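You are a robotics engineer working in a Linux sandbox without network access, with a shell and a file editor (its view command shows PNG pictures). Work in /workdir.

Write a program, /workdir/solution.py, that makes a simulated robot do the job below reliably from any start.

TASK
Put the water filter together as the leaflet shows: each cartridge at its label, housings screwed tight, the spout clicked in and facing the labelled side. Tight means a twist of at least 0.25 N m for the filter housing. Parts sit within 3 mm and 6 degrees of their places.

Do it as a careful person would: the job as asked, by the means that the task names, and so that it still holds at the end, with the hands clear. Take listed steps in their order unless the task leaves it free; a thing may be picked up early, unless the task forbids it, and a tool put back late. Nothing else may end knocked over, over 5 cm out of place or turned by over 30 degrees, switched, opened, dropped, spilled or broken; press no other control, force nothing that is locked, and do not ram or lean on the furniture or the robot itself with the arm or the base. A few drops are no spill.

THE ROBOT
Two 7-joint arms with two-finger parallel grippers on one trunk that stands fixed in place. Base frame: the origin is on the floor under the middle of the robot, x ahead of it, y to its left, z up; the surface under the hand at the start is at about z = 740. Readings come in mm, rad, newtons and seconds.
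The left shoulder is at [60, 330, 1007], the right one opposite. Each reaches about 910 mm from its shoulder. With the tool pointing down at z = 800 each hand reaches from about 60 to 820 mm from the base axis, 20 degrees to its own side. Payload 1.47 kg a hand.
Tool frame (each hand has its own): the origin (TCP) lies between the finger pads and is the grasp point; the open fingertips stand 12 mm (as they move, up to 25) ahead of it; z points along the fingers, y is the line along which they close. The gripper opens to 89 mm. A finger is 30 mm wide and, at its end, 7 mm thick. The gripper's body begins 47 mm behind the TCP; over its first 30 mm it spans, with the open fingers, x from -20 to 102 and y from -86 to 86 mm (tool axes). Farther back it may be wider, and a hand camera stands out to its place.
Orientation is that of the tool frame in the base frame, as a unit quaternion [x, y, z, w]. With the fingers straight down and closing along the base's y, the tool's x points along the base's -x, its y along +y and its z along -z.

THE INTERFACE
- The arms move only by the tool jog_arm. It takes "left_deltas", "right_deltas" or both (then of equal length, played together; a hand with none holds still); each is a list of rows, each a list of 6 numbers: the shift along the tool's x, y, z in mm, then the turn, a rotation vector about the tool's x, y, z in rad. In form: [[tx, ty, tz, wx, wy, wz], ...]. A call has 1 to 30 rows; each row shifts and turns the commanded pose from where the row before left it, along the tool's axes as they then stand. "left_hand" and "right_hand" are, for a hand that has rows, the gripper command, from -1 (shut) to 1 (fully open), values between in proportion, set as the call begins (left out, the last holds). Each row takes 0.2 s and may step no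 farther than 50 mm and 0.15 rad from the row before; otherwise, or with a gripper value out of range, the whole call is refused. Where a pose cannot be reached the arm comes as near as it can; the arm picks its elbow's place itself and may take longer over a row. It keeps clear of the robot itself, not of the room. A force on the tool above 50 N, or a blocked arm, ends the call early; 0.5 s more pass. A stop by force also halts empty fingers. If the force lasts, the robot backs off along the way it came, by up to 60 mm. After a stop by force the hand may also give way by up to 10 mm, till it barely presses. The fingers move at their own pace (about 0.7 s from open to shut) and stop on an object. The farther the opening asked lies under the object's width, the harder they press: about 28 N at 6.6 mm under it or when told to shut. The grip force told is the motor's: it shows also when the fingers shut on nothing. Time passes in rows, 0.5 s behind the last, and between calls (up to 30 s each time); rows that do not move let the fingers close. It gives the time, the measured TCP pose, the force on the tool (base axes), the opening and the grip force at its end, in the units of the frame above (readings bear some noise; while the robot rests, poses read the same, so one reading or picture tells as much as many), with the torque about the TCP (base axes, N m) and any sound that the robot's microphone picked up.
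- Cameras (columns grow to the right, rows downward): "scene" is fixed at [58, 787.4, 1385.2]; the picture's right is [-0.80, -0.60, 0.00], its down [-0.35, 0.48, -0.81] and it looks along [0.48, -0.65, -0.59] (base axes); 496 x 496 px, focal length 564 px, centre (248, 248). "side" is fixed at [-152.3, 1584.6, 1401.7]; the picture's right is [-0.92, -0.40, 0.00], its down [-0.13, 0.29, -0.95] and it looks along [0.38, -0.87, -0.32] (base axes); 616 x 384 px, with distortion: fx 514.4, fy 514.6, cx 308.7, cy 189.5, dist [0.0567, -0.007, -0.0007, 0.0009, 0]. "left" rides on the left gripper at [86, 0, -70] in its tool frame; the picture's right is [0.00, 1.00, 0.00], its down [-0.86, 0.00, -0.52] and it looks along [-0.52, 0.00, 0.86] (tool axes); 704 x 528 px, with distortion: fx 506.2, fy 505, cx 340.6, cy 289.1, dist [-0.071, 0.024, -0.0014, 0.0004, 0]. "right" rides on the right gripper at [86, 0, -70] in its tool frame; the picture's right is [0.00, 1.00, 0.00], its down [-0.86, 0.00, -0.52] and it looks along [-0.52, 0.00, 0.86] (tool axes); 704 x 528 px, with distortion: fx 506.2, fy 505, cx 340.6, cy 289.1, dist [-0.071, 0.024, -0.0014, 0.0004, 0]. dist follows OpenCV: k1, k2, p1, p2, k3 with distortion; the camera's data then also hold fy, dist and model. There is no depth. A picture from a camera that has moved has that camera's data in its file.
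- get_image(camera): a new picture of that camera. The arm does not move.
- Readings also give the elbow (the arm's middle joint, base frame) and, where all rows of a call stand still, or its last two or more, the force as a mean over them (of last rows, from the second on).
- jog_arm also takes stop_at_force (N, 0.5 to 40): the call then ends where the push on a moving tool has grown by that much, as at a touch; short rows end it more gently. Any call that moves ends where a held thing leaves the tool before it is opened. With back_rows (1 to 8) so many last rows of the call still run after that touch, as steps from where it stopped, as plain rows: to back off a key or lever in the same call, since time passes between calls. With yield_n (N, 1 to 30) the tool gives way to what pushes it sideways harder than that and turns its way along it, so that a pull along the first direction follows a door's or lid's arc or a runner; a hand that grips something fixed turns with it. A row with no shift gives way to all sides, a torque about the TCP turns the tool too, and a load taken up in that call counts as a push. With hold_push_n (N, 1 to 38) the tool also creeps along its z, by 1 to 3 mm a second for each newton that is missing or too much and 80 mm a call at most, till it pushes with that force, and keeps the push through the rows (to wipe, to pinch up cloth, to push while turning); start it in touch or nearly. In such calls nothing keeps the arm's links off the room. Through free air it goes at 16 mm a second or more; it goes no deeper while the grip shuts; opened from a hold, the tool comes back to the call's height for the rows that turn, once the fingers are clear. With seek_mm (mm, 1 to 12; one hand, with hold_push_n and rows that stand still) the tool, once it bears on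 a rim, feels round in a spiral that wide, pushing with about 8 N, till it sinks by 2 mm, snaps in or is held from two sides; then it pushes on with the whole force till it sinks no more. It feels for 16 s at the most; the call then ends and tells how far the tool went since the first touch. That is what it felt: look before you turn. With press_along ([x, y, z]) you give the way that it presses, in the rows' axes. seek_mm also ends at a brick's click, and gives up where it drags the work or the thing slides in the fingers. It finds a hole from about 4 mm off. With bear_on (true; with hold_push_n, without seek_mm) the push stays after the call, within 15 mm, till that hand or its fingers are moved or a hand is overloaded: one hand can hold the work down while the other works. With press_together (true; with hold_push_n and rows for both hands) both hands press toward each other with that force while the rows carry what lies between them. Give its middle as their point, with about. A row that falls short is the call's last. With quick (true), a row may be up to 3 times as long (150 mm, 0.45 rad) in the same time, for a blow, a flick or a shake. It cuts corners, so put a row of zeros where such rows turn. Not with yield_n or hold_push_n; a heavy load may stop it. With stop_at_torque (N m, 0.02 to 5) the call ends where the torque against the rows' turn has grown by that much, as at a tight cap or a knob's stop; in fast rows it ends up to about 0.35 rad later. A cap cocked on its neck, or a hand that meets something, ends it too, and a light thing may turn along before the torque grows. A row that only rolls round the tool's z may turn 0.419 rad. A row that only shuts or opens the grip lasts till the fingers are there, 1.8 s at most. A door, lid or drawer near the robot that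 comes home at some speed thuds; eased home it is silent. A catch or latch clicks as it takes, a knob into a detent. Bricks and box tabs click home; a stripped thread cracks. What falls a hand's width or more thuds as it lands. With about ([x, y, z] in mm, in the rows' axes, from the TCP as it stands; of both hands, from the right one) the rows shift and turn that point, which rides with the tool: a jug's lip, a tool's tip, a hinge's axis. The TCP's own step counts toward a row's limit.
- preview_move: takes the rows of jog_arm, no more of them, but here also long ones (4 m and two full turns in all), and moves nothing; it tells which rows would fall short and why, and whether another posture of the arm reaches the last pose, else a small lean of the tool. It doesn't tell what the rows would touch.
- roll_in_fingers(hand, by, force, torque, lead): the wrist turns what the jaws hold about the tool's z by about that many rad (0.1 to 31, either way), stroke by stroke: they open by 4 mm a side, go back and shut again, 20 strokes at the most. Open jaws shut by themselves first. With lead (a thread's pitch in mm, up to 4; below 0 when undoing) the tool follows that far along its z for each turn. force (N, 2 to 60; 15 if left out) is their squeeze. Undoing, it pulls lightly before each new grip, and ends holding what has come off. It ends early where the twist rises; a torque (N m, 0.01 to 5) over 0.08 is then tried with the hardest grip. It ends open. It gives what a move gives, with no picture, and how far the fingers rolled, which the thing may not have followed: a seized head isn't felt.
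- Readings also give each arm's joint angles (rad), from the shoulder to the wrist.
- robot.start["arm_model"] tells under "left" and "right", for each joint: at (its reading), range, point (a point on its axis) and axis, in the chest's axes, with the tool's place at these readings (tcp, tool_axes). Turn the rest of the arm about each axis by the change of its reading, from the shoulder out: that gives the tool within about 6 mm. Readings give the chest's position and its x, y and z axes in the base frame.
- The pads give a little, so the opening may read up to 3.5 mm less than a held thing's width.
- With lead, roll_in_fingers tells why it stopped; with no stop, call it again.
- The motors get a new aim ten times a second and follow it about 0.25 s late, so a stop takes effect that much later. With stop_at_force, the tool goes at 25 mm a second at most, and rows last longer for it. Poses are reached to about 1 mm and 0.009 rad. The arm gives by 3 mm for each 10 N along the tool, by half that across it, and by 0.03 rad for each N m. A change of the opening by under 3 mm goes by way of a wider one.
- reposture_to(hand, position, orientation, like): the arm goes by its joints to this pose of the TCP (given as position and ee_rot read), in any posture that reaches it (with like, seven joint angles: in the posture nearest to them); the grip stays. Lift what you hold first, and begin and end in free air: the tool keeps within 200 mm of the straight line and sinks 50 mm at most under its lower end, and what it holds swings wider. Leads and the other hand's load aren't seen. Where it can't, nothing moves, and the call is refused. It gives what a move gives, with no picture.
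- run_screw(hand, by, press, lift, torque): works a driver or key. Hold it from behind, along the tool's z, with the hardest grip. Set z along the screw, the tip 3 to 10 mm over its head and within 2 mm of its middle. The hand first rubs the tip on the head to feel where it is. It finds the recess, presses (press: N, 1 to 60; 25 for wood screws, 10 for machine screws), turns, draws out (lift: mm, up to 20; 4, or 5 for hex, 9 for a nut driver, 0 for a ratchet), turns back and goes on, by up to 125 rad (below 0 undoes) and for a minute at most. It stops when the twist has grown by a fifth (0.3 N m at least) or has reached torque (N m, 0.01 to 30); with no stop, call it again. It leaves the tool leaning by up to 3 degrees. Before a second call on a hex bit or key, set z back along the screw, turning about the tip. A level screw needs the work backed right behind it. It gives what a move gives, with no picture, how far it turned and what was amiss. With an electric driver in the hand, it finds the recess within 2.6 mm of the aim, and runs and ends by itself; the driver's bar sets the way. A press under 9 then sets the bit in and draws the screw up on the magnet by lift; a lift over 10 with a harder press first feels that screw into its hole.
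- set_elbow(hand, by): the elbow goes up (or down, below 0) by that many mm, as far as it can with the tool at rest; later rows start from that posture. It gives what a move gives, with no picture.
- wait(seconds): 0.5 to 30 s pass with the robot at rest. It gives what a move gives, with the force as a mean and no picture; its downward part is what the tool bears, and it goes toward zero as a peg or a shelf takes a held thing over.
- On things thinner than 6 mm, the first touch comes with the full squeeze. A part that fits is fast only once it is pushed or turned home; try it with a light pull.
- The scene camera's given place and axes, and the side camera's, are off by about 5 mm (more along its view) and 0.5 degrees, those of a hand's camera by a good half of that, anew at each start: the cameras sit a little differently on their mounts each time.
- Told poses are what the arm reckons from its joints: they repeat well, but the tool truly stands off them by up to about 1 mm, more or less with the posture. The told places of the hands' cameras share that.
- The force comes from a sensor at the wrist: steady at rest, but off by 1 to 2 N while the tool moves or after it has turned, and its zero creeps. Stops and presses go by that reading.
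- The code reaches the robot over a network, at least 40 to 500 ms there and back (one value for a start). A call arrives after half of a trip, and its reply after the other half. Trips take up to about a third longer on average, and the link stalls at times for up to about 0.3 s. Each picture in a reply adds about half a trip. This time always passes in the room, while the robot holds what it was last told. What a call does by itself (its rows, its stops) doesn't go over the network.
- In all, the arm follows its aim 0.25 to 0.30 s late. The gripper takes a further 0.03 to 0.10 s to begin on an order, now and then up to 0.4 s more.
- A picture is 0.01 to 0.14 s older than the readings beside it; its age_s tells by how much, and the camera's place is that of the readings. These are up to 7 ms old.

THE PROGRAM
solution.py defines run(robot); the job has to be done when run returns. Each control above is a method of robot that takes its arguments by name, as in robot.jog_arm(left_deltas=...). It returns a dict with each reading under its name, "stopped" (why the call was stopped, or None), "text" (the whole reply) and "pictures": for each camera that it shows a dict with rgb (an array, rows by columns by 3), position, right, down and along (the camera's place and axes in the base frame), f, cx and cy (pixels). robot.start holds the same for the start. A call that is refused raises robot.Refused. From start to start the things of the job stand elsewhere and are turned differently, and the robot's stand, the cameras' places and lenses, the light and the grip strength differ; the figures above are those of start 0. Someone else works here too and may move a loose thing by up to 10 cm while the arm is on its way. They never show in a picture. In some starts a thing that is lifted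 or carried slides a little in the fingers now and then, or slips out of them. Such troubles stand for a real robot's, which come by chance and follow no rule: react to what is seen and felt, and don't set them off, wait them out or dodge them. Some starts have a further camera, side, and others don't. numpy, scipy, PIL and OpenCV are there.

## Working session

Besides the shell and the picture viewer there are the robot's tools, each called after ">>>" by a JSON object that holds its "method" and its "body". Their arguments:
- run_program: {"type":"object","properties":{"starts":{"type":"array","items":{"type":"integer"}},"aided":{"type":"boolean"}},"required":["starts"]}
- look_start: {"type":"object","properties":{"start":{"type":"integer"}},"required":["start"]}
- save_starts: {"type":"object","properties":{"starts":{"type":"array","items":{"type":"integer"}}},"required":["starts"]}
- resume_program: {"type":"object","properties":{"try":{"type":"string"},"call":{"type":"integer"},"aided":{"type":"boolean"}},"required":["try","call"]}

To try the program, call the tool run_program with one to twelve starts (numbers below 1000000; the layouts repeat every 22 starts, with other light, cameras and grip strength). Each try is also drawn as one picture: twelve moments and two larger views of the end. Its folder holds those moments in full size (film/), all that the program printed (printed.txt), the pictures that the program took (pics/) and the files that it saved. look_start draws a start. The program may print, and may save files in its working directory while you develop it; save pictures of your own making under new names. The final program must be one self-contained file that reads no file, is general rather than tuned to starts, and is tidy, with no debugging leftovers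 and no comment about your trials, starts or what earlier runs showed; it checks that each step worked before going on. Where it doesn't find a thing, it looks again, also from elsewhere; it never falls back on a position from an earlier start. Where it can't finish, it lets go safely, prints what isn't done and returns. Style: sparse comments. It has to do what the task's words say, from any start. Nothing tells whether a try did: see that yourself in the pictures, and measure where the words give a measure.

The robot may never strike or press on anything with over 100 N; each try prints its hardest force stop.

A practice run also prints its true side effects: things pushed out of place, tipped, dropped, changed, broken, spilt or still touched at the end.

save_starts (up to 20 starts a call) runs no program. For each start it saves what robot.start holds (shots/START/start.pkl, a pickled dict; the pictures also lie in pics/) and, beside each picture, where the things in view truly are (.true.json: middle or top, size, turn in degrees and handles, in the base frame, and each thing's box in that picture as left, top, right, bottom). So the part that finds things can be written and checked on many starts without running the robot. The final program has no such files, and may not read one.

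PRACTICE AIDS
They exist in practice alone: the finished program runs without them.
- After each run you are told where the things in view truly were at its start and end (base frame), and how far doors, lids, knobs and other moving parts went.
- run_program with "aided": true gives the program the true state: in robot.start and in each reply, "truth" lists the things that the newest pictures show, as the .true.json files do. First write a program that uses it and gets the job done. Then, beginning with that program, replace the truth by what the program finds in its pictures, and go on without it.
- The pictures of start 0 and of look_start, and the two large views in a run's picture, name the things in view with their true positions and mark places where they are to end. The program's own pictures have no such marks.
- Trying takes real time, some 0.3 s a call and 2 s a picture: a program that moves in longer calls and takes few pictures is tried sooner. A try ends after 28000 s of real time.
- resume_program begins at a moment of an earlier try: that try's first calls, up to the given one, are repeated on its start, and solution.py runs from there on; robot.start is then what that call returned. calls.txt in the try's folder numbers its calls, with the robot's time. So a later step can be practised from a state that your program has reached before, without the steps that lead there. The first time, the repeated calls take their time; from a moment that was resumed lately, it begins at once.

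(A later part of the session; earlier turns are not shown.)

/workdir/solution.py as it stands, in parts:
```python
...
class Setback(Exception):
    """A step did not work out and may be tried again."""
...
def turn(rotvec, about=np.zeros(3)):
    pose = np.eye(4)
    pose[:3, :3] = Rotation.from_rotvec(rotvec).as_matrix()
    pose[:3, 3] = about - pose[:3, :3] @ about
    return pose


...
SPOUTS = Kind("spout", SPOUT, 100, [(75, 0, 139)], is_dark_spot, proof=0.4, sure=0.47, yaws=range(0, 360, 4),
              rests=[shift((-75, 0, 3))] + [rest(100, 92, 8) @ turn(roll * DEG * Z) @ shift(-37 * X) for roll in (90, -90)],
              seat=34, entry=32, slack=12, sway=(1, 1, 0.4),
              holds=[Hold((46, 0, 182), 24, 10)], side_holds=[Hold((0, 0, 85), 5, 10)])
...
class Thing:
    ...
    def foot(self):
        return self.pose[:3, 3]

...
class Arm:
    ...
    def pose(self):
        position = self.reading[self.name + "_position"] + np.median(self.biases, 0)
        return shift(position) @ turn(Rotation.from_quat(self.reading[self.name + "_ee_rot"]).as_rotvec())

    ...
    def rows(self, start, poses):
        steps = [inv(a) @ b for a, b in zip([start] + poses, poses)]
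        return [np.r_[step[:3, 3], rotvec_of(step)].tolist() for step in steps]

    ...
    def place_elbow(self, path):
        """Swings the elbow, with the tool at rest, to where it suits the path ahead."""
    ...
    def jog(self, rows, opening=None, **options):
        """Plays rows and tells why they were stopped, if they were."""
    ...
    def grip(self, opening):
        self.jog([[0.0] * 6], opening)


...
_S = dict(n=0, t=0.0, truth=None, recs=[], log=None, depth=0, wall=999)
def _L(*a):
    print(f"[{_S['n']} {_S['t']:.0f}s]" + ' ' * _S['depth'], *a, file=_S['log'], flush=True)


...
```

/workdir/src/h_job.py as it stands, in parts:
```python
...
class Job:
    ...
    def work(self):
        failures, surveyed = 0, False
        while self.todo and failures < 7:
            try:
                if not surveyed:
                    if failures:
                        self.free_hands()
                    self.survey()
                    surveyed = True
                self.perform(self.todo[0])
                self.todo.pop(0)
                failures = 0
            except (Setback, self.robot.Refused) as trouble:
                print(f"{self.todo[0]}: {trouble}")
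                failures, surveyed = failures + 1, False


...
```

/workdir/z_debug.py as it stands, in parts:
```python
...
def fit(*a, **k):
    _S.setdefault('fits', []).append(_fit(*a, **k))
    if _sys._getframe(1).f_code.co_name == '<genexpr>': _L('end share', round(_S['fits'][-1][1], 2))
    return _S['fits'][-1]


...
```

```bash
cd /workdir && sed -i "s/if _sys._getframe(1).f_code.co_name == '<genexpr>':/if _sys._getframe(1).f_code.co_name == '<genexpr>' and not isinstance(a[0], Fingers):/" z_debug.py; for s in "62 72 130" "64 28 85" "70 70 125"; do set -- $s; echo == $1; ./lg 022_start$1 $2 $3 170 | grep -v "end share" | grep -v " near " | grep -v "survey [a-z]* ok" | head -32; done
```

```text
== 62
74 fit#18 part seal ok 92/92 mv [2.2 2 -0.4] tilt 0.8 err [1.7 0.5 -0.2] 
77 fit#19 part seal ok 89/92 mv [-0.9 0.3 -0.7] tilt 1.1 err [0.8 0.8 -0.9] 
81 l [715.3,17.9,774.7] op 57.2 F [-0.1,0.1,0.2] M [-1 -1 0.] 
81 insert seal at place 3
84 fit#20 load seal 92/96 mv [0.2 0.3 -0.] tilt 0.8 err [0.3 0.3 -1.] tilt 2
84 fit#21 base base ok 70/69 mv [-0.1 -0.5 -0.1] yaw -89.7 err [-0.1 1.1 -2.] yaw -90.0
87 fit#22 load seal 95/99 mv [0 0.1 -0.2] tilt 0.1 err [-0.6 0.7 -1.7] tilt 1
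87 fit#23 base base ok 70/70 mv [-0.3 0.6 -0.1] yaw -89.7 err [-0.3 1.7 -2.1] yaw -90.0
90 release 
91 l [596.2,59.0,808.6] op 71.6 F [0.2,0.3,-0.6] M [-7 5 1.] 
92 in_place seal at place 3
93 fit#24 base base ok 74/74 mv [0.3 -0.3 0.3] yaw -89.8 err [0 1.4 -1.8] yaw -90.0
93 fit#25 in_place seal NO 35 mv [0.1 0 -0.] err [0.4 1.4 -12.8] tilt 14 yaw 172.0
93 fit#26 in_place seal ok 100 mv [0 -0.2 -0.1] tilt 12.3 yaw -178.4 err [0.5 1.6 -2.9] tilt 14 yaw 172.0
93 SETBACK the seal at place 3 is not seen in place ['perform:1602']
93 free_hands 
94 l [596.7,59.2,838.8] op 83.7 F [-0.1,0.3,-0.2] M [-6 0 1.] 
96 r [340.3,-291.5,1089.1] op 88.8 F [-0.8,-0.7,-0.5] M [11 -11 -5.] 
97 survey 
119 cpu survey 21
119 perform seal at place 3
119 in_place seal at place 3
123 fit#40 base base ok 73/73 mv [0.4 1.3 -0.] yaw -89.8 err [0.1 0.8 -1.6] yaw -90.0
123 fit#41 in_place seal NO 58 mv [0.2 0.1 0.6] err [0.5 0.9 -12.] tilt 14 yaw 172.0
123 fit#42 in_place seal ok 93 mv [0.1 -0.2 -0.] tilt 12.5 yaw -178.6 err [0.5 1.1 -2.7] tilt 14 yaw 172.0
123 pick seal left cost 1.6 take [593.5 56.1 807.] 67/0 give [596.2 58 805.7] 216/12
126 fit#43 part seal ok 100/100 mv [-0.1 0.1 0.] tilt 12.3 yaw -178.4 err [0.5 1.1 -2.6] tilt 14 yaw 172.0
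129 fit#44 part seal ok 100/100 mv [-0.1 0.4 0.2] tilt 12.4 yaw -178.3 err [0.4 1.6 -2.5] tilt 14 yaw 172.0
== 64
28 reposture_to r [400.1,-132.9,1090.0] op 88.7 F [0.7,0.4,0.2] M [3 6 9.] 
32 fit#2 part seal ok 95/94 mv [2.7 0.7 -0.1] tilt 0.2 err [0.2 -0.3 -1.1] 
35 fit#3 part seal ok 97/98 mv [-0 -0 0.2] tilt 0.2 err [0.2 -0.4 -0.8] 
38 l [717.2,215.2,775.4] op 58.1 F [0.0,0.0,0.0] M [-1 0 1.] 
38 insert seal at place 1
41 fit#4 load seal 99/99 mv [-0.4 -0.3 1.8] tilt 0.7 err [-0 -0.1 -0.7] tilt 1
41 fit#5 base base ok 64/65 mv [1 0.1 -0.1] yaw -89.9 err [-0 -0.5 -1.4] yaw -90.0
44 fit#6 load seal 99/99 mv [0.1 0.1 0.2] tilt 0.3 err [-0.2 0.4 -0.5] 
44 fit#7 base base ok 62/61 mv [-0.2 -0 0.4] yaw -89.9 err [-0.2 -0.5 -1.] yaw -90.0
46 release 
47 l [592.4,224.3,807.7] op 72.1 F [0.6,-0.2,-0.1] M [3 7 -1.] 
48 in_place seal at place 1
49 fit#8 base base ok 68/68 mv [0.3 -0.1 0.3] yaw -89.9 err [0.1 -0.6 -0.7] yaw -90.0
49 fit#9 in_place seal NO 37 mv [0 -0.3 0.2] err [-0.2 -0.8 -10.5] tilt 11 yaw -25.0
49 fit#10 in_place seal NO 42 mv [-0 1.1 -0.7] tilt 15.5 yaw -179.8 err [-0.2 1.1 -1.5] tilt 11 yaw -25.0
49 fit#11 in_place seal NO 34 mv [-1 -1 0.6] tilt 12.7 yaw -180.7 err [-1.5 -1.3 -0.2] tilt 11 yaw -25.0
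49 fit#12 in_place seal NO 69 mv [-0.1 -0.4 0.7] tilt 8.2 yaw -180.1 err [-0.6 -1.1 -0.1] tilt 11 yaw -25.0
49 fit#13 in_place seal ok 97 mv [0 0.3 -0.6] tilt 10.5 yaw -179.9 err [-0.3 -0.5 -1.4] tilt 11 yaw -25.0
49 SETBACK the seal at place 1 is not seen in place ['perform:1602']
49 free_hands 
50 l [591.6,223.3,837.6] op 84.0 F [0.4,0.0,0.1] M [-1 5 -1.] 
52 r [339.5,-287.9,1089.4] op 88.7 F [0.1,0.2,0.3] M [4 -4 4.] 
53 survey 
57 reposture_to l [401.4,186.2,1090.6] op 88.7 F [3.9,-0.3,-0.8] M [1 57 -9.] 
58 reposture_to l [401.2,185.7,1090.9] op 88.7 F [4.0,-0.5,-0.6] M [4 59 -10.] 
77 cpu survey 22
77 perform seal at place 1
77 in_place seal at place 1
81 fit#29 base base ok 67/67 mv [1.5 0.6 0.6] yaw -89.9 err [0.2 0.1 -0.8] yaw -90.0
81 fit#30 in_place seal NO 67 mv [0.3 -0.4 0.4] err [0.2 -0.3 -10.4] tilt 11 yaw -25.0
81 fit#31 in_place seal NO 52 mv [0.1 -1.2 -0.4] tilt 11.9 yaw -179.5 err [0.1 -0.7 -1.2] tilt 11 yaw -25.0
81 fit#32 in_place seal NO 67 mv [0.5 -2.5 -0.6] tilt 11.8 yaw -180.5 err [0.1 -2.1 -1.5] tilt 11 yaw -25.0
== 70
70 fit#16 base base ok 70/70 mv [0.5 0.1 0.5] yaw -89.8 err [-0.1 0.5 -1.] yaw -90.0
70 fit#17 in_place seal ok 100 mv [-0.3 -0.1 -0.] err [-0.5 0.4 -2.1] 
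70 perform seal at place 3
70 pick seal left cost 2.1 take [712.6 15.5 774.8] 150/-12 give [593.7 59 806.3] 75/-12
73 fit#18 part seal ok 88/91 mv [2.1 1 -0.7] tilt 0.4 err [-0.3 -0.3 -0.3] 
76 fit#19 part seal ok 91/92 mv [-0 -0.2 -0.3] tilt 0.1 err [-0.3 -0.5 -0.6] 
79 l [714.9,17.1,774.5] op 57.2 F [-0.1,-0.1,0.1] M [0 -1 1.] 
79 insert seal at place 3
82 fit#20 load seal 94/93 mv [0.2 0.2 0.5] tilt 1.8 err [-0 -1 -0.3] tilt 2
82 fit#21 base base ok 67/68 mv [-0.6 -0.9 0.] yaw -90.0 err [-0.6 -0.3 -1.] yaw -90.0
85 fit#22 load seal 95/96 mv [0 0 -0.] tilt 0.5 err [-0.5 -0.7 -0.5] tilt 1
85 fit#23 base base ok 69/69 mv [0.3 0.9 -0.2] yaw -89.9 err [-0.4 0.5 -1.3] yaw -90.0
87 release 
88 l [594.7,59.9,806.3] op 72.0 F [0.6,-0.3,-0.7] M [2 10 -2.] 
89 in_place seal at place 3
90 fit#24 base base ok 72/72 mv [0.2 -0 -0.1] yaw -89.9 err [-0.2 0.5 -1.4] yaw -90.0
90 fit#25 in_place seal NO 35 mv [0.1 -0.2 -0.1] err [-0.1 -0.7 -11.5] tilt 14 yaw 175.0
90 fit#26 in_place seal ok 100 mv [-0 -0.1 0.2] tilt 12.6 yaw -178.8 err [-0 -0.2 -1.3] tilt 14 yaw 175.0
90 SETBACK the seal at place 3 is not seen in place ['perform:1602']
90 free_hands 
91 l [594.7,59.4,839.7] op 84.0 F [0.5,0.0,-0.7] M [-3 9 -2.] 
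93 r [340.3,-292.8,1090.7] op 88.7 F [0.0,-0.1,-0.4] M [3 2 0.] 
94 survey 
116 cpu survey 22
116 perform seal at place 3
116 in_place seal at place 3
120 fit#40 base base ok 73/73 mv [-1.3 0.5 -1.] yaw -90.0 err [-0.9 1.3 -2.6] yaw -90.0
120 fit#41 in_place seal NO 48 mv [0.3 -0 0.6] err [-0.6 0.3 -12.] tilt 14 yaw 175.0
120 fit#42 in_place seal ok 93 mv [0.2 -0.1 -0.3] tilt 13.4 yaw -178.9 err [-0.6 0.7 -2.9] tilt 14 yaw 175.0
120 pick seal left cost 2.0 take [592.8 57.8 805.7] 72/-4 give [594.2 58.1 804.9] 222/9
123 fit#43 part seal ok 80/89 mv [0.9 -0.9 1.4] tilt 13.4 yaw -178.9 err [0.4 -0.3 -1.6] tilt 14 yaw 175.0
```

```bash
cd /workdir && for r in 014_start3 019_start28 019_start41 020_start52 020_start59 022_start70; do echo == $r; grep -E "left the tool;.*heard|thud|find .* [1-3]/[1-3]|find .* 0/" runs/$r/log.txt | tail -n +9 | cut -c1-210; grep -m1 "find base" runs/$r/log.txt | cut -c1-80; done
```

```text
== 014_start3
[81 180s]  find bung 3/3 5s [528.2 486.9 761. ] err [ 0.2 -1.1 -1. ] tilt 0; [708.9 433.8 761.9] err [-0.1 -1.2 -0.1] tilt 0; [488.  255.2 762.1] err [-0.   0.2  0.1] tilt 0;
[81 180s]  find housing 3/3 4s [690.5 -30.6 817.7] err [ 0.5  0.4 -0.3] tilt 0; [ 611.3 -216.7  818.9] err [0.3 0.3 0.9] tilt 0; [499.6 -91.9 818.3] err [0.6 0.1 0.3] tilt 0;
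[81 180s]  find mineral cartridge 1/1 1s [538.9 397.8 798.6] err [-0.1 -1.2 -1.4] tilt 0;
[81 180s]  find carbon cartridge 1/1 2s [508.8 591.  799.8] err [ 0.8 -1.  -0.2] tilt 0;
[81 180s]  find seal 3/3 1s [715.5 162.6 758. ] err [-2.5 -2.4 -0. ] tilt 0; [715.  261.4 758.3] err [-3.  -3.6  0.3] tilt 0; [715.4  63.5 758.1] err [-2.6 -1.5  0.1] tilt 0;
[81 180s]  find sediment cartridge 1/1 3s [352.5 449.2 791.2] err [ 0.5 -0.8 -0.8] tilt 0;
[81 180s]  find spout 1/1 24s [672.2 768.  843.1] err [-40.6 880.1  -8.2] tilt 2 yaw -160.0;
[137 314s]   . jog_arm r [352.4, 1.7, 983.2] op 0.0 F [0.9, -0.8, -3.0] M [13. 10.  2.] stopped in row 15 (right hand): the held thing left the tool heard: thud  
[166 368s]  find bung 3/3 4s [527.2 488.  760.7] err [-0.8  0.  -1.3] tilt 0; [708.2 434.5 761. ] err [-0.8 -0.5 -1. ] tilt 0; [486.9 254.7 760. ] err [-1.1 -0.3 -2. ] tilt 0;
[166 368s]  find housing 3/3 53s [263.6 -24.3 769.7]~ err [-0.5  1.4 -0.3] tilt 90 yaw -147.0; [499.3 -90.  818.3] err [0.3 2.  0.3] tilt 0; [ 611.7 -214.6  817.8] err [ 0.7  2.4 -0.2] tilt 0;
[166 368s]  find mineral cartridge 1/1 1s [538.2 398.6 798.5] err [-0.8 -0.4 -1.5] tilt 0;
[166 368s]  find carbon cartridge 1/1 1s [507.3 591.9 799.4] err [-0.7 -0.1 -0.6] tilt 0;
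[166 368s]  find seal 1/1 0s [719.7  65.6 757.9] err [ 1.7  0.6 -0.1] tilt 0;
[166 368s]  find sediment cartridge 1/1 2s [351.7 449.9 791.2] err [-0.3 -0.1 -0.8] tilt 0;
[166 368s]  find spout 1/1 17s [ 719.7 -181.3  851. ] err [-0.   2.  -0.8] tilt 2 yaw -160.0;
[237 523s]  find bung 3/3 3s [708.4 433.3 761.3] err [-0.6 -1.7 -0.7] tilt 0; [527.7 486.2 760.9] err [-0.3 -1.8 -1.1] tilt 0; [487.1 253.7 761.9] err [-0.9 -1.3 -0.1] tilt 0;
[237 523s]  find housing 3/3 50s [500.2 -91.5 818.1] err [1.2 0.5 0.1] tilt 0; [ 611.5 -216.7  818. ] err [0.5 0.3 0. ] tilt 0; [264.3 -26.6 769.8]~ err [ 0.2 -0.9 -0.2] tilt 90 yaw -147.0;
[237 523s]  find mineral cartridge 1/1 1s [538.5 397.6 799. ] err [-0.5 -1.4 -1. ] tilt 0;
[237 523s]  find carbon cartridge 1/1 1s [508.  590.4 798.8] err [-0.  -1.6 -1.2] tilt 0;
[237 523s]  find spout 1/1 22s [ 722.5 -181.9  851.5] err [ 1.3  0.9 -1.4] tilt 2 yaw -160.0;
[268 614s]  find bung 3/3 3s [528.  486.9 761. ] err [-0.  -1.1 -1. ] tilt 0; [488.2 255.5 762.6] err [0.2 0.5 0.6] tilt 0; [708.7 434.2 761.9] err [-0.3 -0.8 -0.1] tilt 0;
[268 614s]  find housing 3/3 58s [265.4 -24.8 770.3]~ err [1.3 0.9 0.3] tilt 90 yaw -147.0; [ 611.6 -216.7  819.2] err [0.6 0.3 1.2] tilt 0; [500.  -92.2 818.3] err [ 1.  -0.2  0.3] tilt 0;
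[268 614s]  find mineral cartridge 1/1 1s [538.7 397.7 798.4] err [-0.3 -1.3 -1.6] tilt 0;
[268 614s]  find carbon cartridge 1/1 2s [508.6 591.  799.6] err [ 0.6 -1.  -0.4] tilt 0;
[268 614s]  find spout 1/1 24s [671.3 768.3 843.1] err [-40.5 881.4  -8.2] tilt 2 yaw -160.0;
[3 3s]   find base 1/1 11s [593.1 165.6 785.7] err [0.1 0.6 2.7] tilt 0 yaw -90.
== 019_start28
[318 800s]   . jog_arm r [603.7, -85.5, 1073.6] op 0.0 F [0.5, -0.4, -2.1] M [9. 7. 1.] stopped in row 15 (right hand): the held thing left the tool heard: thud  
[345 844s]  find housing 1/1 6s [ 586.  -143.5  817.8] err [ 0.   1.5 -0.2] tilt 0;
[3 2s]   find base 1/1 16s [591.8  65.  783.5] err [-1.2  0.   0.5] tilt 0 yaw -
== 019_start41
[107 237s]   . jog_arm l [376.5, 274.8, 918.6] op 0.0 F [0.2, 0.2, -0.3] M [-3.  5. -1.] stopped in row 11 (left hand): the held thing left the tool; heard: thud  
[134 280s]  find sediment cartridge 1/1 34s [335.9  52.4 760.8]~ err [-1.1  4.4 -0.2] tilt 90 yaw -109.0;
[246 526s]  find mineral cartridge 1/1 4s [494.1 178.6 800.1] err [-0.9 -0.4  0.1] tilt 0;
[307 662s]  find bung 1/1 4s [719.5 416.5 762.5]~ err [-3.8 -0.3 -0.1] tilt 128 yaw -123.0;
[484 1024s]  find housing 1/1 6s [415.5   9.3 809.7] err [-1.5 -0.7 -0.3] tilt 0;
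[3 3s]   find base 1/1 15s [590.4  63.1 781.7] err [-2.6 -1.9 -1.3] tilt 0 yaw -
== 020_start52
[647 1386s]  find housing 1/1 5s [ 510.8 -335.7  818.6] err [-1.2 -1.7  0.6] tilt 0;
[3 3s]   find base 1/1 15s [591.8  68.  783. ] err [-1.2  3.  -0. ] tilt 0 yaw -
== 020_start59
[184 366s]  find seal 1/1 3s [716.6 -32.6 757.8] err [-1.4  1.4 -0.2] tilt 0;
[378 746s]  find housing 1/1 67s [ 352.  -111.9  768.6]~ err [ 0.3  0.1 -1.4] tilt 90 yaw 62.0;
[3 2s]   find base 1/1 16s [592.2  60.3 783.8] err [-0.8 -4.7  0.8] tilt 0 yaw -
== 022_start70
[349 726s]  find housing 1/1 57s [ 490.  -130.2  776.5]~ err [-1.   0.1 -0.5] tilt 90 yaw -98.0;
[3 2s]   find base 1/1 9s [592.4 117.9 781.8] err [-0.6  2.9 -1.2] tilt 0 yaw -9
```

```bash
cd /workdir && cat > e12.py <<'EOF'


# practice only: let go of the load at a random point of a carry
_cruise = Arm.cruise
_DROP = {'seal': 0.35, 'cartridge': 0.5, 'bung': 0.45, 'housing': 0.5, 'spout': 0.7}


def _dropping(self, *waypoints, opening=None, then=()):
    job = _S['job']
    rng = _S.setdefault('rng', np.random.default_rng(int(abs(self.robot.start['left_position'][0] * 1000 + self.robot.start['right_position'][1] * 10))))
    plan = job.carrying
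    key = id(job.todo[0])
    if plan and plan.arm is self and waypoints and _S.get('dropped') != key and rng.random() < _DROP[plan.part.kind.name.split()[-1]]:
        _S['dropped'] = key
        self.place_elbow(self.path([*waypoints, *then]))
        path = self.path(list(waypoints))
        k = rng.integers(1, len(path) + 1)
        a = rng.uniform(0, 6.3)
        tilt = turn(rng.uniform(0, 0.12) * np.array([np.cos(a), np.sin(a), 0]), path[k - 1][:3, 3]) @ path[k - 1]
        self.jog(self.rows(self.aim, path[:k] + [tilt]))
        self.jog([[0.0] * 6] * 4, plan.hold.opening + (20 if plan.part.kind is SPOUTS else 0))
        _L('DROP', plan.part.kind.name, f'{k}/{len(path)}', self.pose[:3, 3], 'by', job.scene.base.foot[1].round())
        self.grip(plan.hold.asked)
        raise Setback('dropped for practice')
    return _cruise(self, *waypoints, opening=opening, then=then)


Arm.cruise = _dropping
EOF
./mk e12.py && sed -i 's/failures < 7/failures < 4/' solution.py
```

```text
(no output)
```

>>> {"method": "run_program", "body": {"starts": [66,67,68,71,73,76,78,79], "aided": true}}

```text
start 66: the program ran to its end; ended at 798 s after 291 calls; force stops 0; side effects: none; picture: runs/023_start66/film.png
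truly, at the start (base frame, mm): housing seal middle [718.0, 215.0, 758.0], turned -90.0 degrees; sediment cartridge middle [581.0, 413.0, 800.0], turned -54.0 degrees; cartridge bung middle [735.0, 326.0, 763.0], turned 126.0 degrees; housing seal middle [718.0, 115.0, 758.0], turned -90.0 degrees; carbon cartridge middle [379.0, 422.0, 760.0], turned 89.0 degrees; cartridge bung middle [440.0, 507.0, 755.0], turned -57.0 degrees; housing seal middle [718.0, 15.0, 758.0], turned -90.0 degrees; mineral cartridge middle [538.0, 333.0, 800.0], turned -113.0 degrees; cartridge bung middle [672.0, 412.0, 763.0], turned -19.0 degrees; filter housing middle [380.0, -70.0, 770.0], turned 90.0 degrees; filter housing middle [557.0, -215.0, 820.0], turned -131.0 degrees; filter housing middle [616.0, -103.0, 820.0], turned 82.0 degrees; filter spout middle [710.0, -198.0, 852.0], turned -160.0 degrees; filter base middle [593.0, 115.0, 783.0], turned -90.0 degrees; prep board middle [613.0, 115.0, 757.0], turned -90.0 degrees
truly, at the end (base frame, mm): housing seal middle [607.0, 224.0, 795.0], turned -129.0 degrees; sediment cartridge middle [581.0, 413.0, 800.0], turned -54.0 degrees; cartridge bung middle [735.0, 326.0, 763.0], turned 126.0 degrees; housing seal middle [596.0, 226.0, 803.0], turned 158.0 degrees; carbon cartridge middle [379.0, 422.0, 760.0], turned 89.0 degrees; cartridge bung middle [440.0, 507.0, 755.0], turned -57.0 degrees; housing seal middle [718.0, 16.0, 758.0], turned -90.0 degrees; mineral cartridge middle [538.0, 333.0, 800.0], turned -113.0 degrees; cartridge bung middle [672.0, 412.0, 763.0], turned -19.0 degrees; filter housing middle [380.0, -70.0, 770.0], turned 90.0 degrees; filter housing middle [557.0, -215.0, 820.0], turned -131.0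 degrees; filter housing middle [616.0, -103.0, 820.0], turned 82.0 degrees; filter spout middle [709.0, -199.0, 852.0], turned -160.0 degrees; leaflet middle [883.0, 115.0, 873.0], turned -90.0 degrees; filter base middle [593.0, 115.0, 783.0], turned -90.0 degrees; prep board middle [613.0, 115.0, 757.0], turned -90.0 degrees
seal at place 1: dropped for practice
seal at place 1: the seal at place 1 is not seen in place
seal at place 1: something is in the way of the left hand
seal at place 1: something is in the way of the left hand
Not done: seal at place 1, seal at place 2, seal at place 3, sediment cartridge at place 1, carbon cartridge at place 2, mineral cartridge at place 3, bung at place 1, bung at place 2, bung at place 3, housing at place 1, housing at place 2, housing at place 3, spout
t 798 cpu 385 calls 291 wall 84

start 67: the program ran to its end; ended at 1731 s after 701 calls; force stops 0; side effects: none; picture: runs/023_start67/film.png
truly, at the start (base frame, mm): housing seal middle [718.0, 165.0, 758.0], turned -90.0 degrees; sediment cartridge middle [341.0, 369.0, 792.0], turned 127.0 degrees; cartridge bung middle [501.0, 1.0, 763.0], turned 98.0 degrees; housing seal middle [718.0, 65.0, 758.0], turned -90.0 degrees; carbon cartridge middle [348.0, 483.0, 792.0], turned 168.0 degrees; cartridge bung middle [642.0, 535.0, 755.0], turned 130.0 degrees; housing seal middle [718.0, -35.0, 758.0], turned -90.0 degrees; mineral cartridge middle [298.0, 150.0, 792.0], turned -135.0 degrees; cartridge bung middle [629.0, 377.0, 763.0], turned 82.0 degrees; filter housing middle [373.0, -217.0, 770.0], turned -89.0 degrees; filter housing middle [581.0, -296.0, 820.0], turned -170.0 degrees; filter housing middle [601.0, -173.0, 820.0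], turned -15.0 degrees; filter spout middle [710.0, -248.0, 852.0], turned -160.0 degrees; filter base middle [593.0, 65.0, 783.0], turned -90.0 degrees; prep board middle [613.0, 65.0, 757.0], turned -90.0 degrees
truly, at the end (base frame, mm): housing seal middle [593.0, 175.0, 783.0], turned -39.0 degrees; sediment cartridge middle [593.0, 175.0, 851.0], turned -16.0 degrees; cartridge bung middle [593.0, 5.0, 907.0], turned 113.0 degrees; housing seal middle [593.0, 90.0, 783.0], turned 156.0 degrees; carbon cartridge middle [593.0, 90.0, 851.0], turned 63.0 degrees; cartridge bung middle [593.0, 175.0, 907.0], turned 100.0 degrees; housing seal middle [593.0, 5.0, 783.0], turned -173.0 degrees; mineral cartridge middle [593.0, 5.0, 851.0], turned 76.0 degrees; cartridge bung middle [593.0, 90.0, 907.0], turned 52.0 degrees; filter housing middle [593.0, 175.0, 857.0], turned 9.0 degrees; filter housing middle [593.0, 90.0, 857.0], turned 171.0 degrees; filter housing middle [593.0, 5.0, 857.0], turned 97.0 degrees; filter spout middle [566.0, -85.0, 770.0], turned -120.0 degrees; sugar pot middle [405.0, 817.0, 766.0], turned -125.0 degrees; sugar pot lid middle [505.0, 817.0, 754.0], turned -90.0 degrees; milk pot middle [460.0, 900.0, 779.0], turned -125.0 degrees
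sediment cartridge at place 1: dropped for practice
housing at place 1: dropped for practice
housing at place 3: dropped for practice
spout: dropped for practice
spout: a spout is no longer where it was seen
spout: a spout is no longer where it was seen
spout: a spout is no longer where it was seen
Not done: spout
t 1731 cpu 662 calls 701 wall 91

start 68: the program ran to its end; ended at 380 s after 143 calls; force stops 0; side effects: none; picture: runs/023_start68/film.png
truly, at the start (base frame, mm): housing seal middle [718.0, 115.0, 758.0], turned -90.0 degrees; sediment cartridge middle [486.0, 403.0, 800.0], turned -4.0 degrees; cartridge bung middle [501.0, 29.0, 763.0], turned 131.0 degrees; housing seal middle [718.0, 15.0, 758.0], turned -90.0 degrees; carbon cartridge middle [591.0, 523.0, 792.0], turned -77.0 degrees; cartridge bung middle [751.0, 255.0, 763.0], turned -27.0 degrees; housing seal middle [718.0, -85.0, 758.0], turned -90.0 degrees; mineral cartridge middle [409.0, 224.0, 792.0], turned 170.0 degrees; cartridge bung middle [551.0, 396.0, 763.0], turned -7.0 degrees; filter housing middle [477.0, -108.0, 820.0], turned -113.0 degrees; filter housing middle [527.0, -343.0, 820.0], turned -179.0 degrees; filter housing middle [605.0, -228.0, 820.0], turned -153.0 degrees; filter spout middle [710.0, -298.0, 852.0], turned -160.0 degrees; filter base middle [593.0, 15.0, 783.0], turned -90.0 degrees; prep board middle [613.0, 15.0, 757.0], turned -90.0 degrees
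truly, at the end (base frame, mm): housing seal middle [700.0, 125.0, 756.0], turned -103.0 degrees; sediment cartridge middle [486.0, 403.0, 800.0], turned -4.0 degrees; cartridge bung middle [501.0, 29.0, 763.0], turned 131.0 degrees; housing seal middle [718.0, 15.0, 758.0], turned -90.0 degrees; carbon cartridge middle [591.0, 523.0, 792.0], turned -77.0 degrees; cartridge bung middle [751.0, 255.0, 763.0], turned -27.0 degrees; housing seal middle [718.0, -85.0, 758.0], turned -90.0 degrees; mineral cartridge middle [409.0, 224.0, 792.0], turned 170.0 degrees; cartridge bung middle [551.0, 396.0, 763.0], turned -7.0 degrees; filter housing middle [477.0, -108.0, 820.0], turned -113.0 degrees; filter housing middle [527.0, -343.0, 820.0], turned -179.0 degrees; filter housing middle [605.0, -228.0, 820.0], turned -153.0 degrees; filter spout middle [710.0, -298.0, 852.0], turned -160.0 degrees; filter base middle [593.0, 15.0, 783.0], turned -90.0 degrees; leaflet middle [883.0, 15.0, 873.0], turned -90.0 degrees; prep board middle [613.0, 15.0, 757.0], turned -90.0 degrees
seal at place 1: dropped for practice
seal at place 1: a seal is no longer where it was seen
seal at place 1: a seal is no longer where it was seen
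seal at place 1: a seal is no longer where it was seen
Not done: seal at place 1, seal at place 2, seal at place 3, sediment cartridge at place 1, carbon cartridge at place 2, mineral cartridge at place 3, bung at place 1, bung at place 2, bung at place 3, housing at place 1, housing at place 2, housing at place 3, spout
t 380 cpu 228 calls 143 wall 105

start 71: the program ran to its end; ended at 699 s after 277 calls; force stops 0; side effects: none; picture: runs/023_start71/film.png
truly, at the start (base frame, mm): housing seal middle [718.0, 165.0, 758.0], turned -90.0 degrees; sediment cartridge middle [357.0, 319.0, 792.0], turned 36.0 degrees; cartridge bung middle [469.0, 219.0, 763.0], turned 146.0 degrees; housing seal middle [718.0, 65.0, 758.0], turned -90.0 degrees; carbon cartridge middle [628.0, 560.0, 792.0], turned -45.0 degrees; cartridge bung middle [751.0, 228.0, 763.0], turned 95.0 degrees; housing seal middle [718.0, -35.0, 758.0], turned -90.0 degrees; mineral cartridge middle [462.0, 297.0, 800.0], turned -143.0 degrees; cartridge bung middle [687.0, 257.0, 763.0], turned -132.0 degrees; filter housing middle [350.0, -61.0, 812.0], turned 116.0 degrees; filter housing middle [563.0, -311.0, 820.0], turned -113.0 degrees; filter housing middle [622.0, -203.0, 820.0], turned -23.0 degrees; filter spout middle [710.0, -248.0, 852.0], turned -160.0 degrees; sugar pot middle [405.0, 817.0, 766.0], turned -125.0 degrees; sugar pot lid middle [505.0, 817.0, 754.0], turned -90.0 degrees; milk pot middle [460.0, 900.0, 779.0], turned -125.0 degrees
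truly, at the end (base frame, mm): housing seal middle [593.0, 176.0, 783.0], turned -118.0 degrees; sediment cartridge middle [357.0, 319.0, 792.0], turned 36.0 degrees; cartridge bung middle [469.0, 219.0, 763.0], turned 146.0 degrees; housing seal middle [627.0, 84.0, 792.0], turned -139.0 degrees; carbon cartridge middle [628.0, 560.0, 792.0], turned -45.0 degrees; cartridge bung middle [751.0, 228.0, 763.0], turned 95.0 degrees; housing seal middle [593.0, 89.0, 802.0], turned -41.0 degrees; mineral cartridge middle [462.0, 297.0, 800.0], turned -143.0 degrees; cartridge bung middle [687.0, 257.0, 763.0], turned -132.0 degrees; filter housing middle [350.0, -61.0, 812.0], turned 116.0 degrees; filter housing middle [563.0, -311.0, 820.0], turned -113.0 degrees; filter housing middle [622.0, -203.0, 820.0], turned -23.0 degrees; filter spout middle [709.0, -248.0, 852.0], turned -160.0 degrees; filter base middle [593.0, 65.0, 783.0], turned -90.0 degrees; prep board middle [613.0, 65.0, 757.0], turned -90.0 degrees; leaflet middle [883.0, 65.0, 873.0], turned -90.0 degrees
seal at place 2: dropped for practice
seal at place 2: something is in the way of the right hand
seal at place 2: the seal at place 2 is not seen in place
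seal at place 2: no seal is in sight
Not done: seal at place 2, seal at place 3, sediment cartridge at place 1, carbon cartridge at place 2, mineral cartridge at place 3, bung at place 1, bung at place 2, bung at place 3, housing at place 1, housing at place 2, housing at place 3, spout
t 699 cpu 353 calls 277 wall 104

start 73: the program ran to its end; ended at 743 s after 304 calls; force stops 0; side effects: none; picture: runs/023_start73/film.png
truly, at the start (base frame, mm): housing seal middle [718.0, 65.0, 758.0], turned -90.0 degrees; sediment cartridge middle [354.0, 107.0, 792.0], turned -132.0 degrees; cartridge bung middle [615.0, 242.0, 763.0], turned 51.0 degrees; housing seal middle [718.0, -35.0, 758.0], turned -90.0 degrees; carbon cartridge middle [540.0, 261.0, 800.0], turned 140.0 degrees; cartridge bung middle [456.0, 2.0, 763.0], turned 168.0 degrees; housing seal middle [718.0, -135.0, 758.0], turned -90.0 degrees; mineral cartridge middle [494.0, 113.0, 800.0], turned -75.0 degrees; cartridge bung middle [394.0, 322.0, 755.0], turned -39.0 degrees; filter housing middle [458.0, -248.0, 820.0], turned -134.0 degrees; filter housing middle [583.0, -448.0, 820.0], turned -13.0 degrees; filter housing middle [643.0, -265.0, 820.0], turned -90.0 degrees; filter spout middle [710.0, -348.0, 852.0], turned -160.0 degrees; filter base middle [593.0, -35.0, 783.0], turned -90.0 degrees; prep board middle [613.0, -35.0, 757.0], turned -90.0 degrees
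truly, at the end (base frame, mm): housing seal middle [684.0, 52.0, 755.0], turned -90.0 degrees; sediment cartridge middle [354.0, 107.0, 792.0], turned -132.0 degrees; cartridge bung middle [615.0, 242.0, 763.0], turned 51.0 degrees; housing seal middle [593.0, -10.0, 783.0], turned -9.0 degrees; carbon cartridge middle [540.0, 261.0, 800.0], turned 140.0 degrees; cartridge bung middle [456.0, 2.0, 763.0], turned 168.0 degrees; housing seal middle [593.0, 75.0, 783.0], turned -36.0 degrees; mineral cartridge middle [494.0, 113.0, 800.0], turned -75.0 degrees; cartridge bung middle [394.0, 322.0, 755.0], turned -39.0 degrees; filter housing middle [458.0, -248.0, 820.0], turned -134.0 degrees; filter housing middle [583.0, -448.0, 820.0], turned -13.0 degrees; filter housing middle [643.0, -265.0, 820.0], turned -90.0 degrees; filter spout middle [709.0, -348.0, 852.0], turned -160.0 degrees; filter base middle [593.0, -35.0, 783.0], turned -90.0 degrees; prep board middle [613.0, -35.0, 757.0], turned -90.0 degrees; leaflet middle [883.0, -35.0, 873.0], turned -90.0 degrees
seal at place 1: dropped for practice
seal at place 1: the seal at place 1 is not seen in place
seal at place 3: no seal is in sight
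seal at place 3: a seal is no longer where it was seen
seal at place 3: a seal is no longer where it was seen
seal at place 3: a seal is no longer where it was seen
Not done: seal at place 3, sediment cartridge at place 1, carbon cartridge at place 2, mineral cartridge at place 3, bung at place 1, bung at place 2, bung at place 3, housing at place 1, housing at place 2, housing at place 3, spout
t 743 cpu 326 calls 304 wall 163

start 76: the program ran to its end; ended at 685 s after 242 calls; force stops 0; side effects: none; picture: runs/023_start76/film.png
truly, at the start (base frame, mm): housing seal middle [718.0, 115.0, 758.0], turned -90.0 degrees; sediment cartridge middle [391.0, 261.0, 792.0], turned 39.0 degrees; cartridge bung middle [688.0, 307.0, 763.0], turned -25.0 degrees; housing seal middle [718.0, 15.0, 758.0], turned -90.0 degrees; carbon cartridge middle [467.0, 390.0, 800.0], turned 167.0 degrees; cartridge bung middle [636.0, 456.0, 755.0], turned -156.0 degrees; housing seal middle [718.0, -85.0, 758.0], turned -90.0 degrees; mineral cartridge middle [392.0, 168.0, 792.0], turned 79.0 degrees; cartridge bung middle [631.0, 401.0, 763.0], turned -5.0 degrees; filter housing middle [373.0, -226.0, 770.0], turned -91.0 degrees; filter housing middle [583.0, -352.0, 820.0], turned 119.0 degrees; filter housing middle [628.0, -195.0, 820.0], turned 140.0 degrees; filter spout middle [710.0, -298.0, 852.0], turned -160.0 degrees; filter base middle [593.0, 15.0, 783.0], turned -90.0 degrees; prep board middle [613.0, 15.0, 757.0], turned -90.0 degrees
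truly, at the end (base frame, mm): housing seal middle [593.0, 126.0, 783.0], turned -21.0 degrees; sediment cartridge middle [391.0, 261.0, 792.0], turned 39.0 degrees; cartridge bung middle [688.0, 307.0, 763.0], turned -25.0 degrees; housing seal middle [606.0, -39.0, 795.0], turned 167.0 degrees; carbon cartridge middle [467.0, 390.0, 800.0], turned 167.0 degrees; cartridge bung middle [636.0, 456.0, 755.0], turned -156.0 degrees; housing seal middle [593.0, 40.0, 783.0], turned -90.0 degrees; mineral cartridge middle [392.0, 168.0, 792.0], turned 79.0 degrees; cartridge bung middle [631.0, 401.0, 763.0], turned -5.0 degrees; filter housing middle [373.0, -226.0, 770.0], turned -91.0 degrees; filter housing middle [583.0, -352.0, 820.0], turned 119.0 degrees; filter housing middle [628.0, -195.0, 820.0], turned 140.0 degrees; filter spout middle [710.0, -298.0, 852.0], turned -160.0 degrees; filter base middle [593.0, 15.0, 783.0], turned -90.0 degrees; prep board middle [613.0, 15.0, 757.0], turned -90.0 degrees
seal at place 3: dropped for practice
seal at place 3: no seal is in sight
seal at place 3: no seal is in sight
seal at place 3: no seal is in sight
Not done: seal at place 3, sediment cartridge at place 1, carbon cartridge at place 2, mineral cartridge at place 3, bung at place 1, bung at place 2, bung at place 3, housing at place 1, housing at place 2, housing at place 3, spout
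t 685 cpu 357 calls 242 wall 104

start 78: the program ran to its end; ended at 2162 s after 950 calls; force stops 0; side effects: none; picture: runs/023_start78/film.png
truly, at the start (base frame, mm): housing seal middle [718.0, 165.0, 758.0], turned -90.0 degrees; sediment cartridge middle [318.0, 167.0, 792.0], turned 160.0 degrees; cartridge bung middle [576.0, 365.0, 763.0], turned -173.0 degrees; housing seal middle [718.0, 65.0, 758.0], turned -90.0 degrees; carbon cartridge middle [348.0, 334.0, 792.0], turned -161.0 degrees; cartridge bung middle [689.0, 326.0, 763.0], turned 66.0 degrees; housing seal middle [718.0, -35.0, 758.0], turned -90.0 degrees; mineral cartridge middle [504.0, 202.0, 800.0], turned -3.0 degrees; cartridge bung middle [661.0, 573.0, 755.0], turned 33.0 degrees; filter housing middle [376.0, -23.0, 770.0], turned 85.0 degrees; filter housing middle [527.0, -214.0, 820.0], turned 90.0 degrees; filter housing middle [612.0, -167.0, 820.0], turned 88.0 degrees; filter spout middle [710.0, -248.0, 852.0], turned -160.0 degrees; filter base middle [593.0, 65.0, 783.0], turned -90.0 degrees; prep board middle [613.0, 65.0, 757.0], turned -90.0 degrees
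truly, at the end (base frame, mm): housing seal middle [593.0, 175.0, 783.0], turned -132.0 degrees; sediment cartridge middle [593.0, 175.0, 851.0], turned -7.0 degrees; cartridge bung middle [593.0, 91.0, 907.0], turned 59.0 degrees; housing seal middle [593.0, 90.0, 783.0], turned -160.0 degrees; carbon cartridge middle [593.0, 90.0, 851.0], turned 125.0 degrees; cartridge bung middle [593.0, 6.0, 907.0], turned -153.0 degrees; housing seal middle [593.0, 6.0, 783.0], turned -20.0 degrees; mineral cartridge middle [593.0, 5.0, 851.0], turned -102.0 degrees; cartridge bung middle [594.0, 175.0, 907.0], turned -3.0 degrees; filter housing middle [593.0, 175.0, 857.0], turned -12.0 degrees; filter housing middle [593.0, 90.0, 866.0], turned -145.0 degrees; filter housing middle [485.0, -26.0, 790.0], turned -107.0 degrees; filter spout middle [709.0, -248.0, 851.0], turned -159.0 degrees; filter base middle [593.0, 65.0, 783.0], turned -90.0 degrees
seal at place 1: dropped for practice
seal at place 2: dropped for practice
seal at place 2: the seal is not properly in the fingers
sediment cartridge at place 1: dropped for practice
bung at place 1: dropped for practice
bung at place 2: dropped for practice
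bung at place 3: dropped for practice
housing at place 1: dropped for practice
housing at place 1: the right arm did not get where it was sent (stopped in row 1 (right hand): the arm was blocked (forearm on something outside); the commanded pose is now the measured one)
housing at place 2: dropped for practice
housing at place 2: no housing is in sight
housing at place 2: no housing is in sight
housing at place 2: no housing is in sight
Not done: housing at place 2, housing at place 3, spout
t 2162 cpu 1411 calls 950 wall 70

start 79: the program ran to its end; ended at 1551 s after 639 calls; force stops 0; side effects: wf housing1 is still touched; wf carbon was dropped, not set down; wf housing1 was dropped, not set down; wf housing2 was dropped, not set down; picture: runs/023_start79/film.png
truly, at the start (base frame, mm): housing seal middle [718.0, 115.0, 758.0], turned -90.0 degrees; sediment cartridge middle [526.0, 399.0, 800.0], turned -25.0 degrees; cartridge bung middle [651.0, 355.0, 763.0], turned 71.0 degrees; housing seal middle [718.0, 15.0, 758.0], turned -90.0 degrees; carbon cartridge middle [484.0, 520.0, 792.0], turned 133.0 degrees; cartridge bung middle [708.0, 242.0, 763.0], turned -123.0 degrees; housing seal middle [718.0, -85.0, 758.0], turned -90.0 degrees; mineral cartridge middle [478.0, 230.0, 800.0], turned 134.0 degrees; cartridge bung middle [440.0, 326.0, 756.0], turned -16.0 degrees; filter housing middle [494.0, -208.0, 820.0], turned -11.0 degrees; filter housing middle [557.0, -364.0, 820.0], turned 79.0 degrees; filter housing middle [618.0, -220.0, 820.0], turned -5.0 degrees; filter spout middle [710.0, -298.0, 852.0], turned -160.0 degrees; filter base middle [593.0, 15.0, 783.0], turned -90.0 degrees; prep board middle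 [613.0, 15.0, 757.0], turned -90.0 degrees
truly, at the end (base frame, mm): housing seal middle [593.0, 125.0, 783.0], turned 178.0 degrees; sediment cartridge middle [593.0, 125.0, 851.0], turned -11.0 degrees; housing seal middle [593.0, -45.0, 783.0], turned 175.0 degrees; carbon cartridge middle [597.0, 38.0, 853.0], turned -100.0 degrees; cartridge bung middle [565.0, -13.0, 796.0], turned 99.0 degrees; housing seal middle [593.0, 40.0, 783.0], turned -83.0 degrees; mineral cartridge middle [593.0, -45.0, 851.0], turned 60.0 degrees; cartridge bung middle [594.0, -45.0, 907.0], turned -169.0 degrees; filter housing middle [593.0, 125.0, 857.0], turned 91.0 degrees; filter housing middle [72.0, -48.0, 769.0], turned -163.0 degrees; filter housing middle [603.0, 36.0, 868.0], turned 133.0 degrees; filter spout middle [709.0, -299.0, 851.0], turned -159.0 degrees; filter base middle [593.0, 15.0, 783.0], turned -90.0 degrees; prep board middle [613.0, 15.0, 757.0], turned -90.0 degrees; leaflet middle [883.0, 15.0, 873.0], turned -90.0 degrees
carbon cartridge at place 2: dropped for practice
housing at place 1: dropped for practice
housing at place 2: dropped for practice
housing at place 2: the housing at place 2 is not seen in place
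housing at place 2: no housing is in sight
housing at place 2: no housing is in sight
Not done: housing at place 2, housing at place 3, spout
t 1550 cpu 917 calls 639 wall 102
```

```bash
cd /workdir; grep -n "blocked" runs/023_start78/log.txt | cut -c1-100; n=$(grep -m1 "blocked" runs/023_start78/log.txt | sed 's/^\[\([0-9]*\).*/\1/'); ./lg 023_start78 $((n-45)) $((n+6)) 190 | grep -v " near " | grep -v "survey [a-z]* ok"; sed -n "$((n-4)),$((n))p" runs/023_start78/calls.txt | cut -c1-250
```

```text
449:[681 1379s]   . jog_arm r [338.5, -339.2, 1085.8] op 88.9 F [-0.6, -0.2, -0.6] M [ 4. -4. -1.] s
450:[681 1379s]   SETBACK the right arm did not get where it was sent (stopped in row 1 (right hand)
640 fit#189 survey hous NO 20/22 mv [-0.8 5.8 -1.7] tilt 88.2 yaw 178.9 err [7.3 86 0.4] tilt 90 yaw -96.0
640 find housing 1/2 55s [367.3 -109.6 770.7]~ err [-1.7 -0.3 0.8] tilt 90 yaw -96.0;
662 find housing 0/1 66s
662 cpu survey 167
662 perform housing at place 1
663 examine housing
673 reposture_to l [339.8,451.2,1091.6] op 88.9 F [0.2,-0.8,0.4] M [19 3 -3.] 
674 reposture_to l [340.1,451.1,1091.4] op 88.9 F [0.4,-0.6,-0.2] M [14 7 -3.] 
675 reposture_to l [340.1,451.3,1091.2] op 88.9 F [0.4,-0.4,0.0] M [10 7 -2.] 
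677 fit#198 examine hous ok 61/61 mv [1.1 0.6 -0.6] tilt 90.4 yaw 173.5 err [-0.2 0.3 -1.5] tilt 90 yaw -96.0
677 end share 0.7
677 end share 0.74
677 end share 0.7
677 end share 0.63
677 end share 0.61
677 end share 0.63
677 fit#199 examine hous ok 61/61 mv [0 -0 -0.] tilt 90.4 yaw 173.5 err [-0.2 0.3 -1.6] tilt 90 yaw -96.0
679 pick housing right cost 2.9 take [336 -105.2 771.4] 174/-44 give [345.2 -49.7 843.] 225/46
681 r [338.5,-339.2,1085.8] op 88.9 F [-0.6,-0.2,-0.6] M [4 -4 -1.] stopped in row 1 (right hand): the arm was blocked (forearm room 70 
681 SETBACK the right arm did not get where it was sent (stopped in row 1 (right hand): the arm was blocked (forearm on something outside); the commanded pose is now the measured one) ['pick
681 free_hands 
682 l [341.5,449.3,1090.6] op 88.9 F [0.5,-0.3,-0.1] M [9 9 -2.] room 70 
684 r [338.4,-339.7,1085.8] op 88.9 F [-0.4,-0.2,-0.2] M [2 -1 0.] room 70 
685 survey 
686 reposture_to r [338.5,-339.8,1090.6] op 88.9 F [0.1,0.0,-0.3] M [1 6 1.] 
677 1360.8 s get_image
678 1373.7 s jog_arm
679 1374.1 s preview_move
680 1374.9 s jog_arm
681 1378.7 s jog_arm
```

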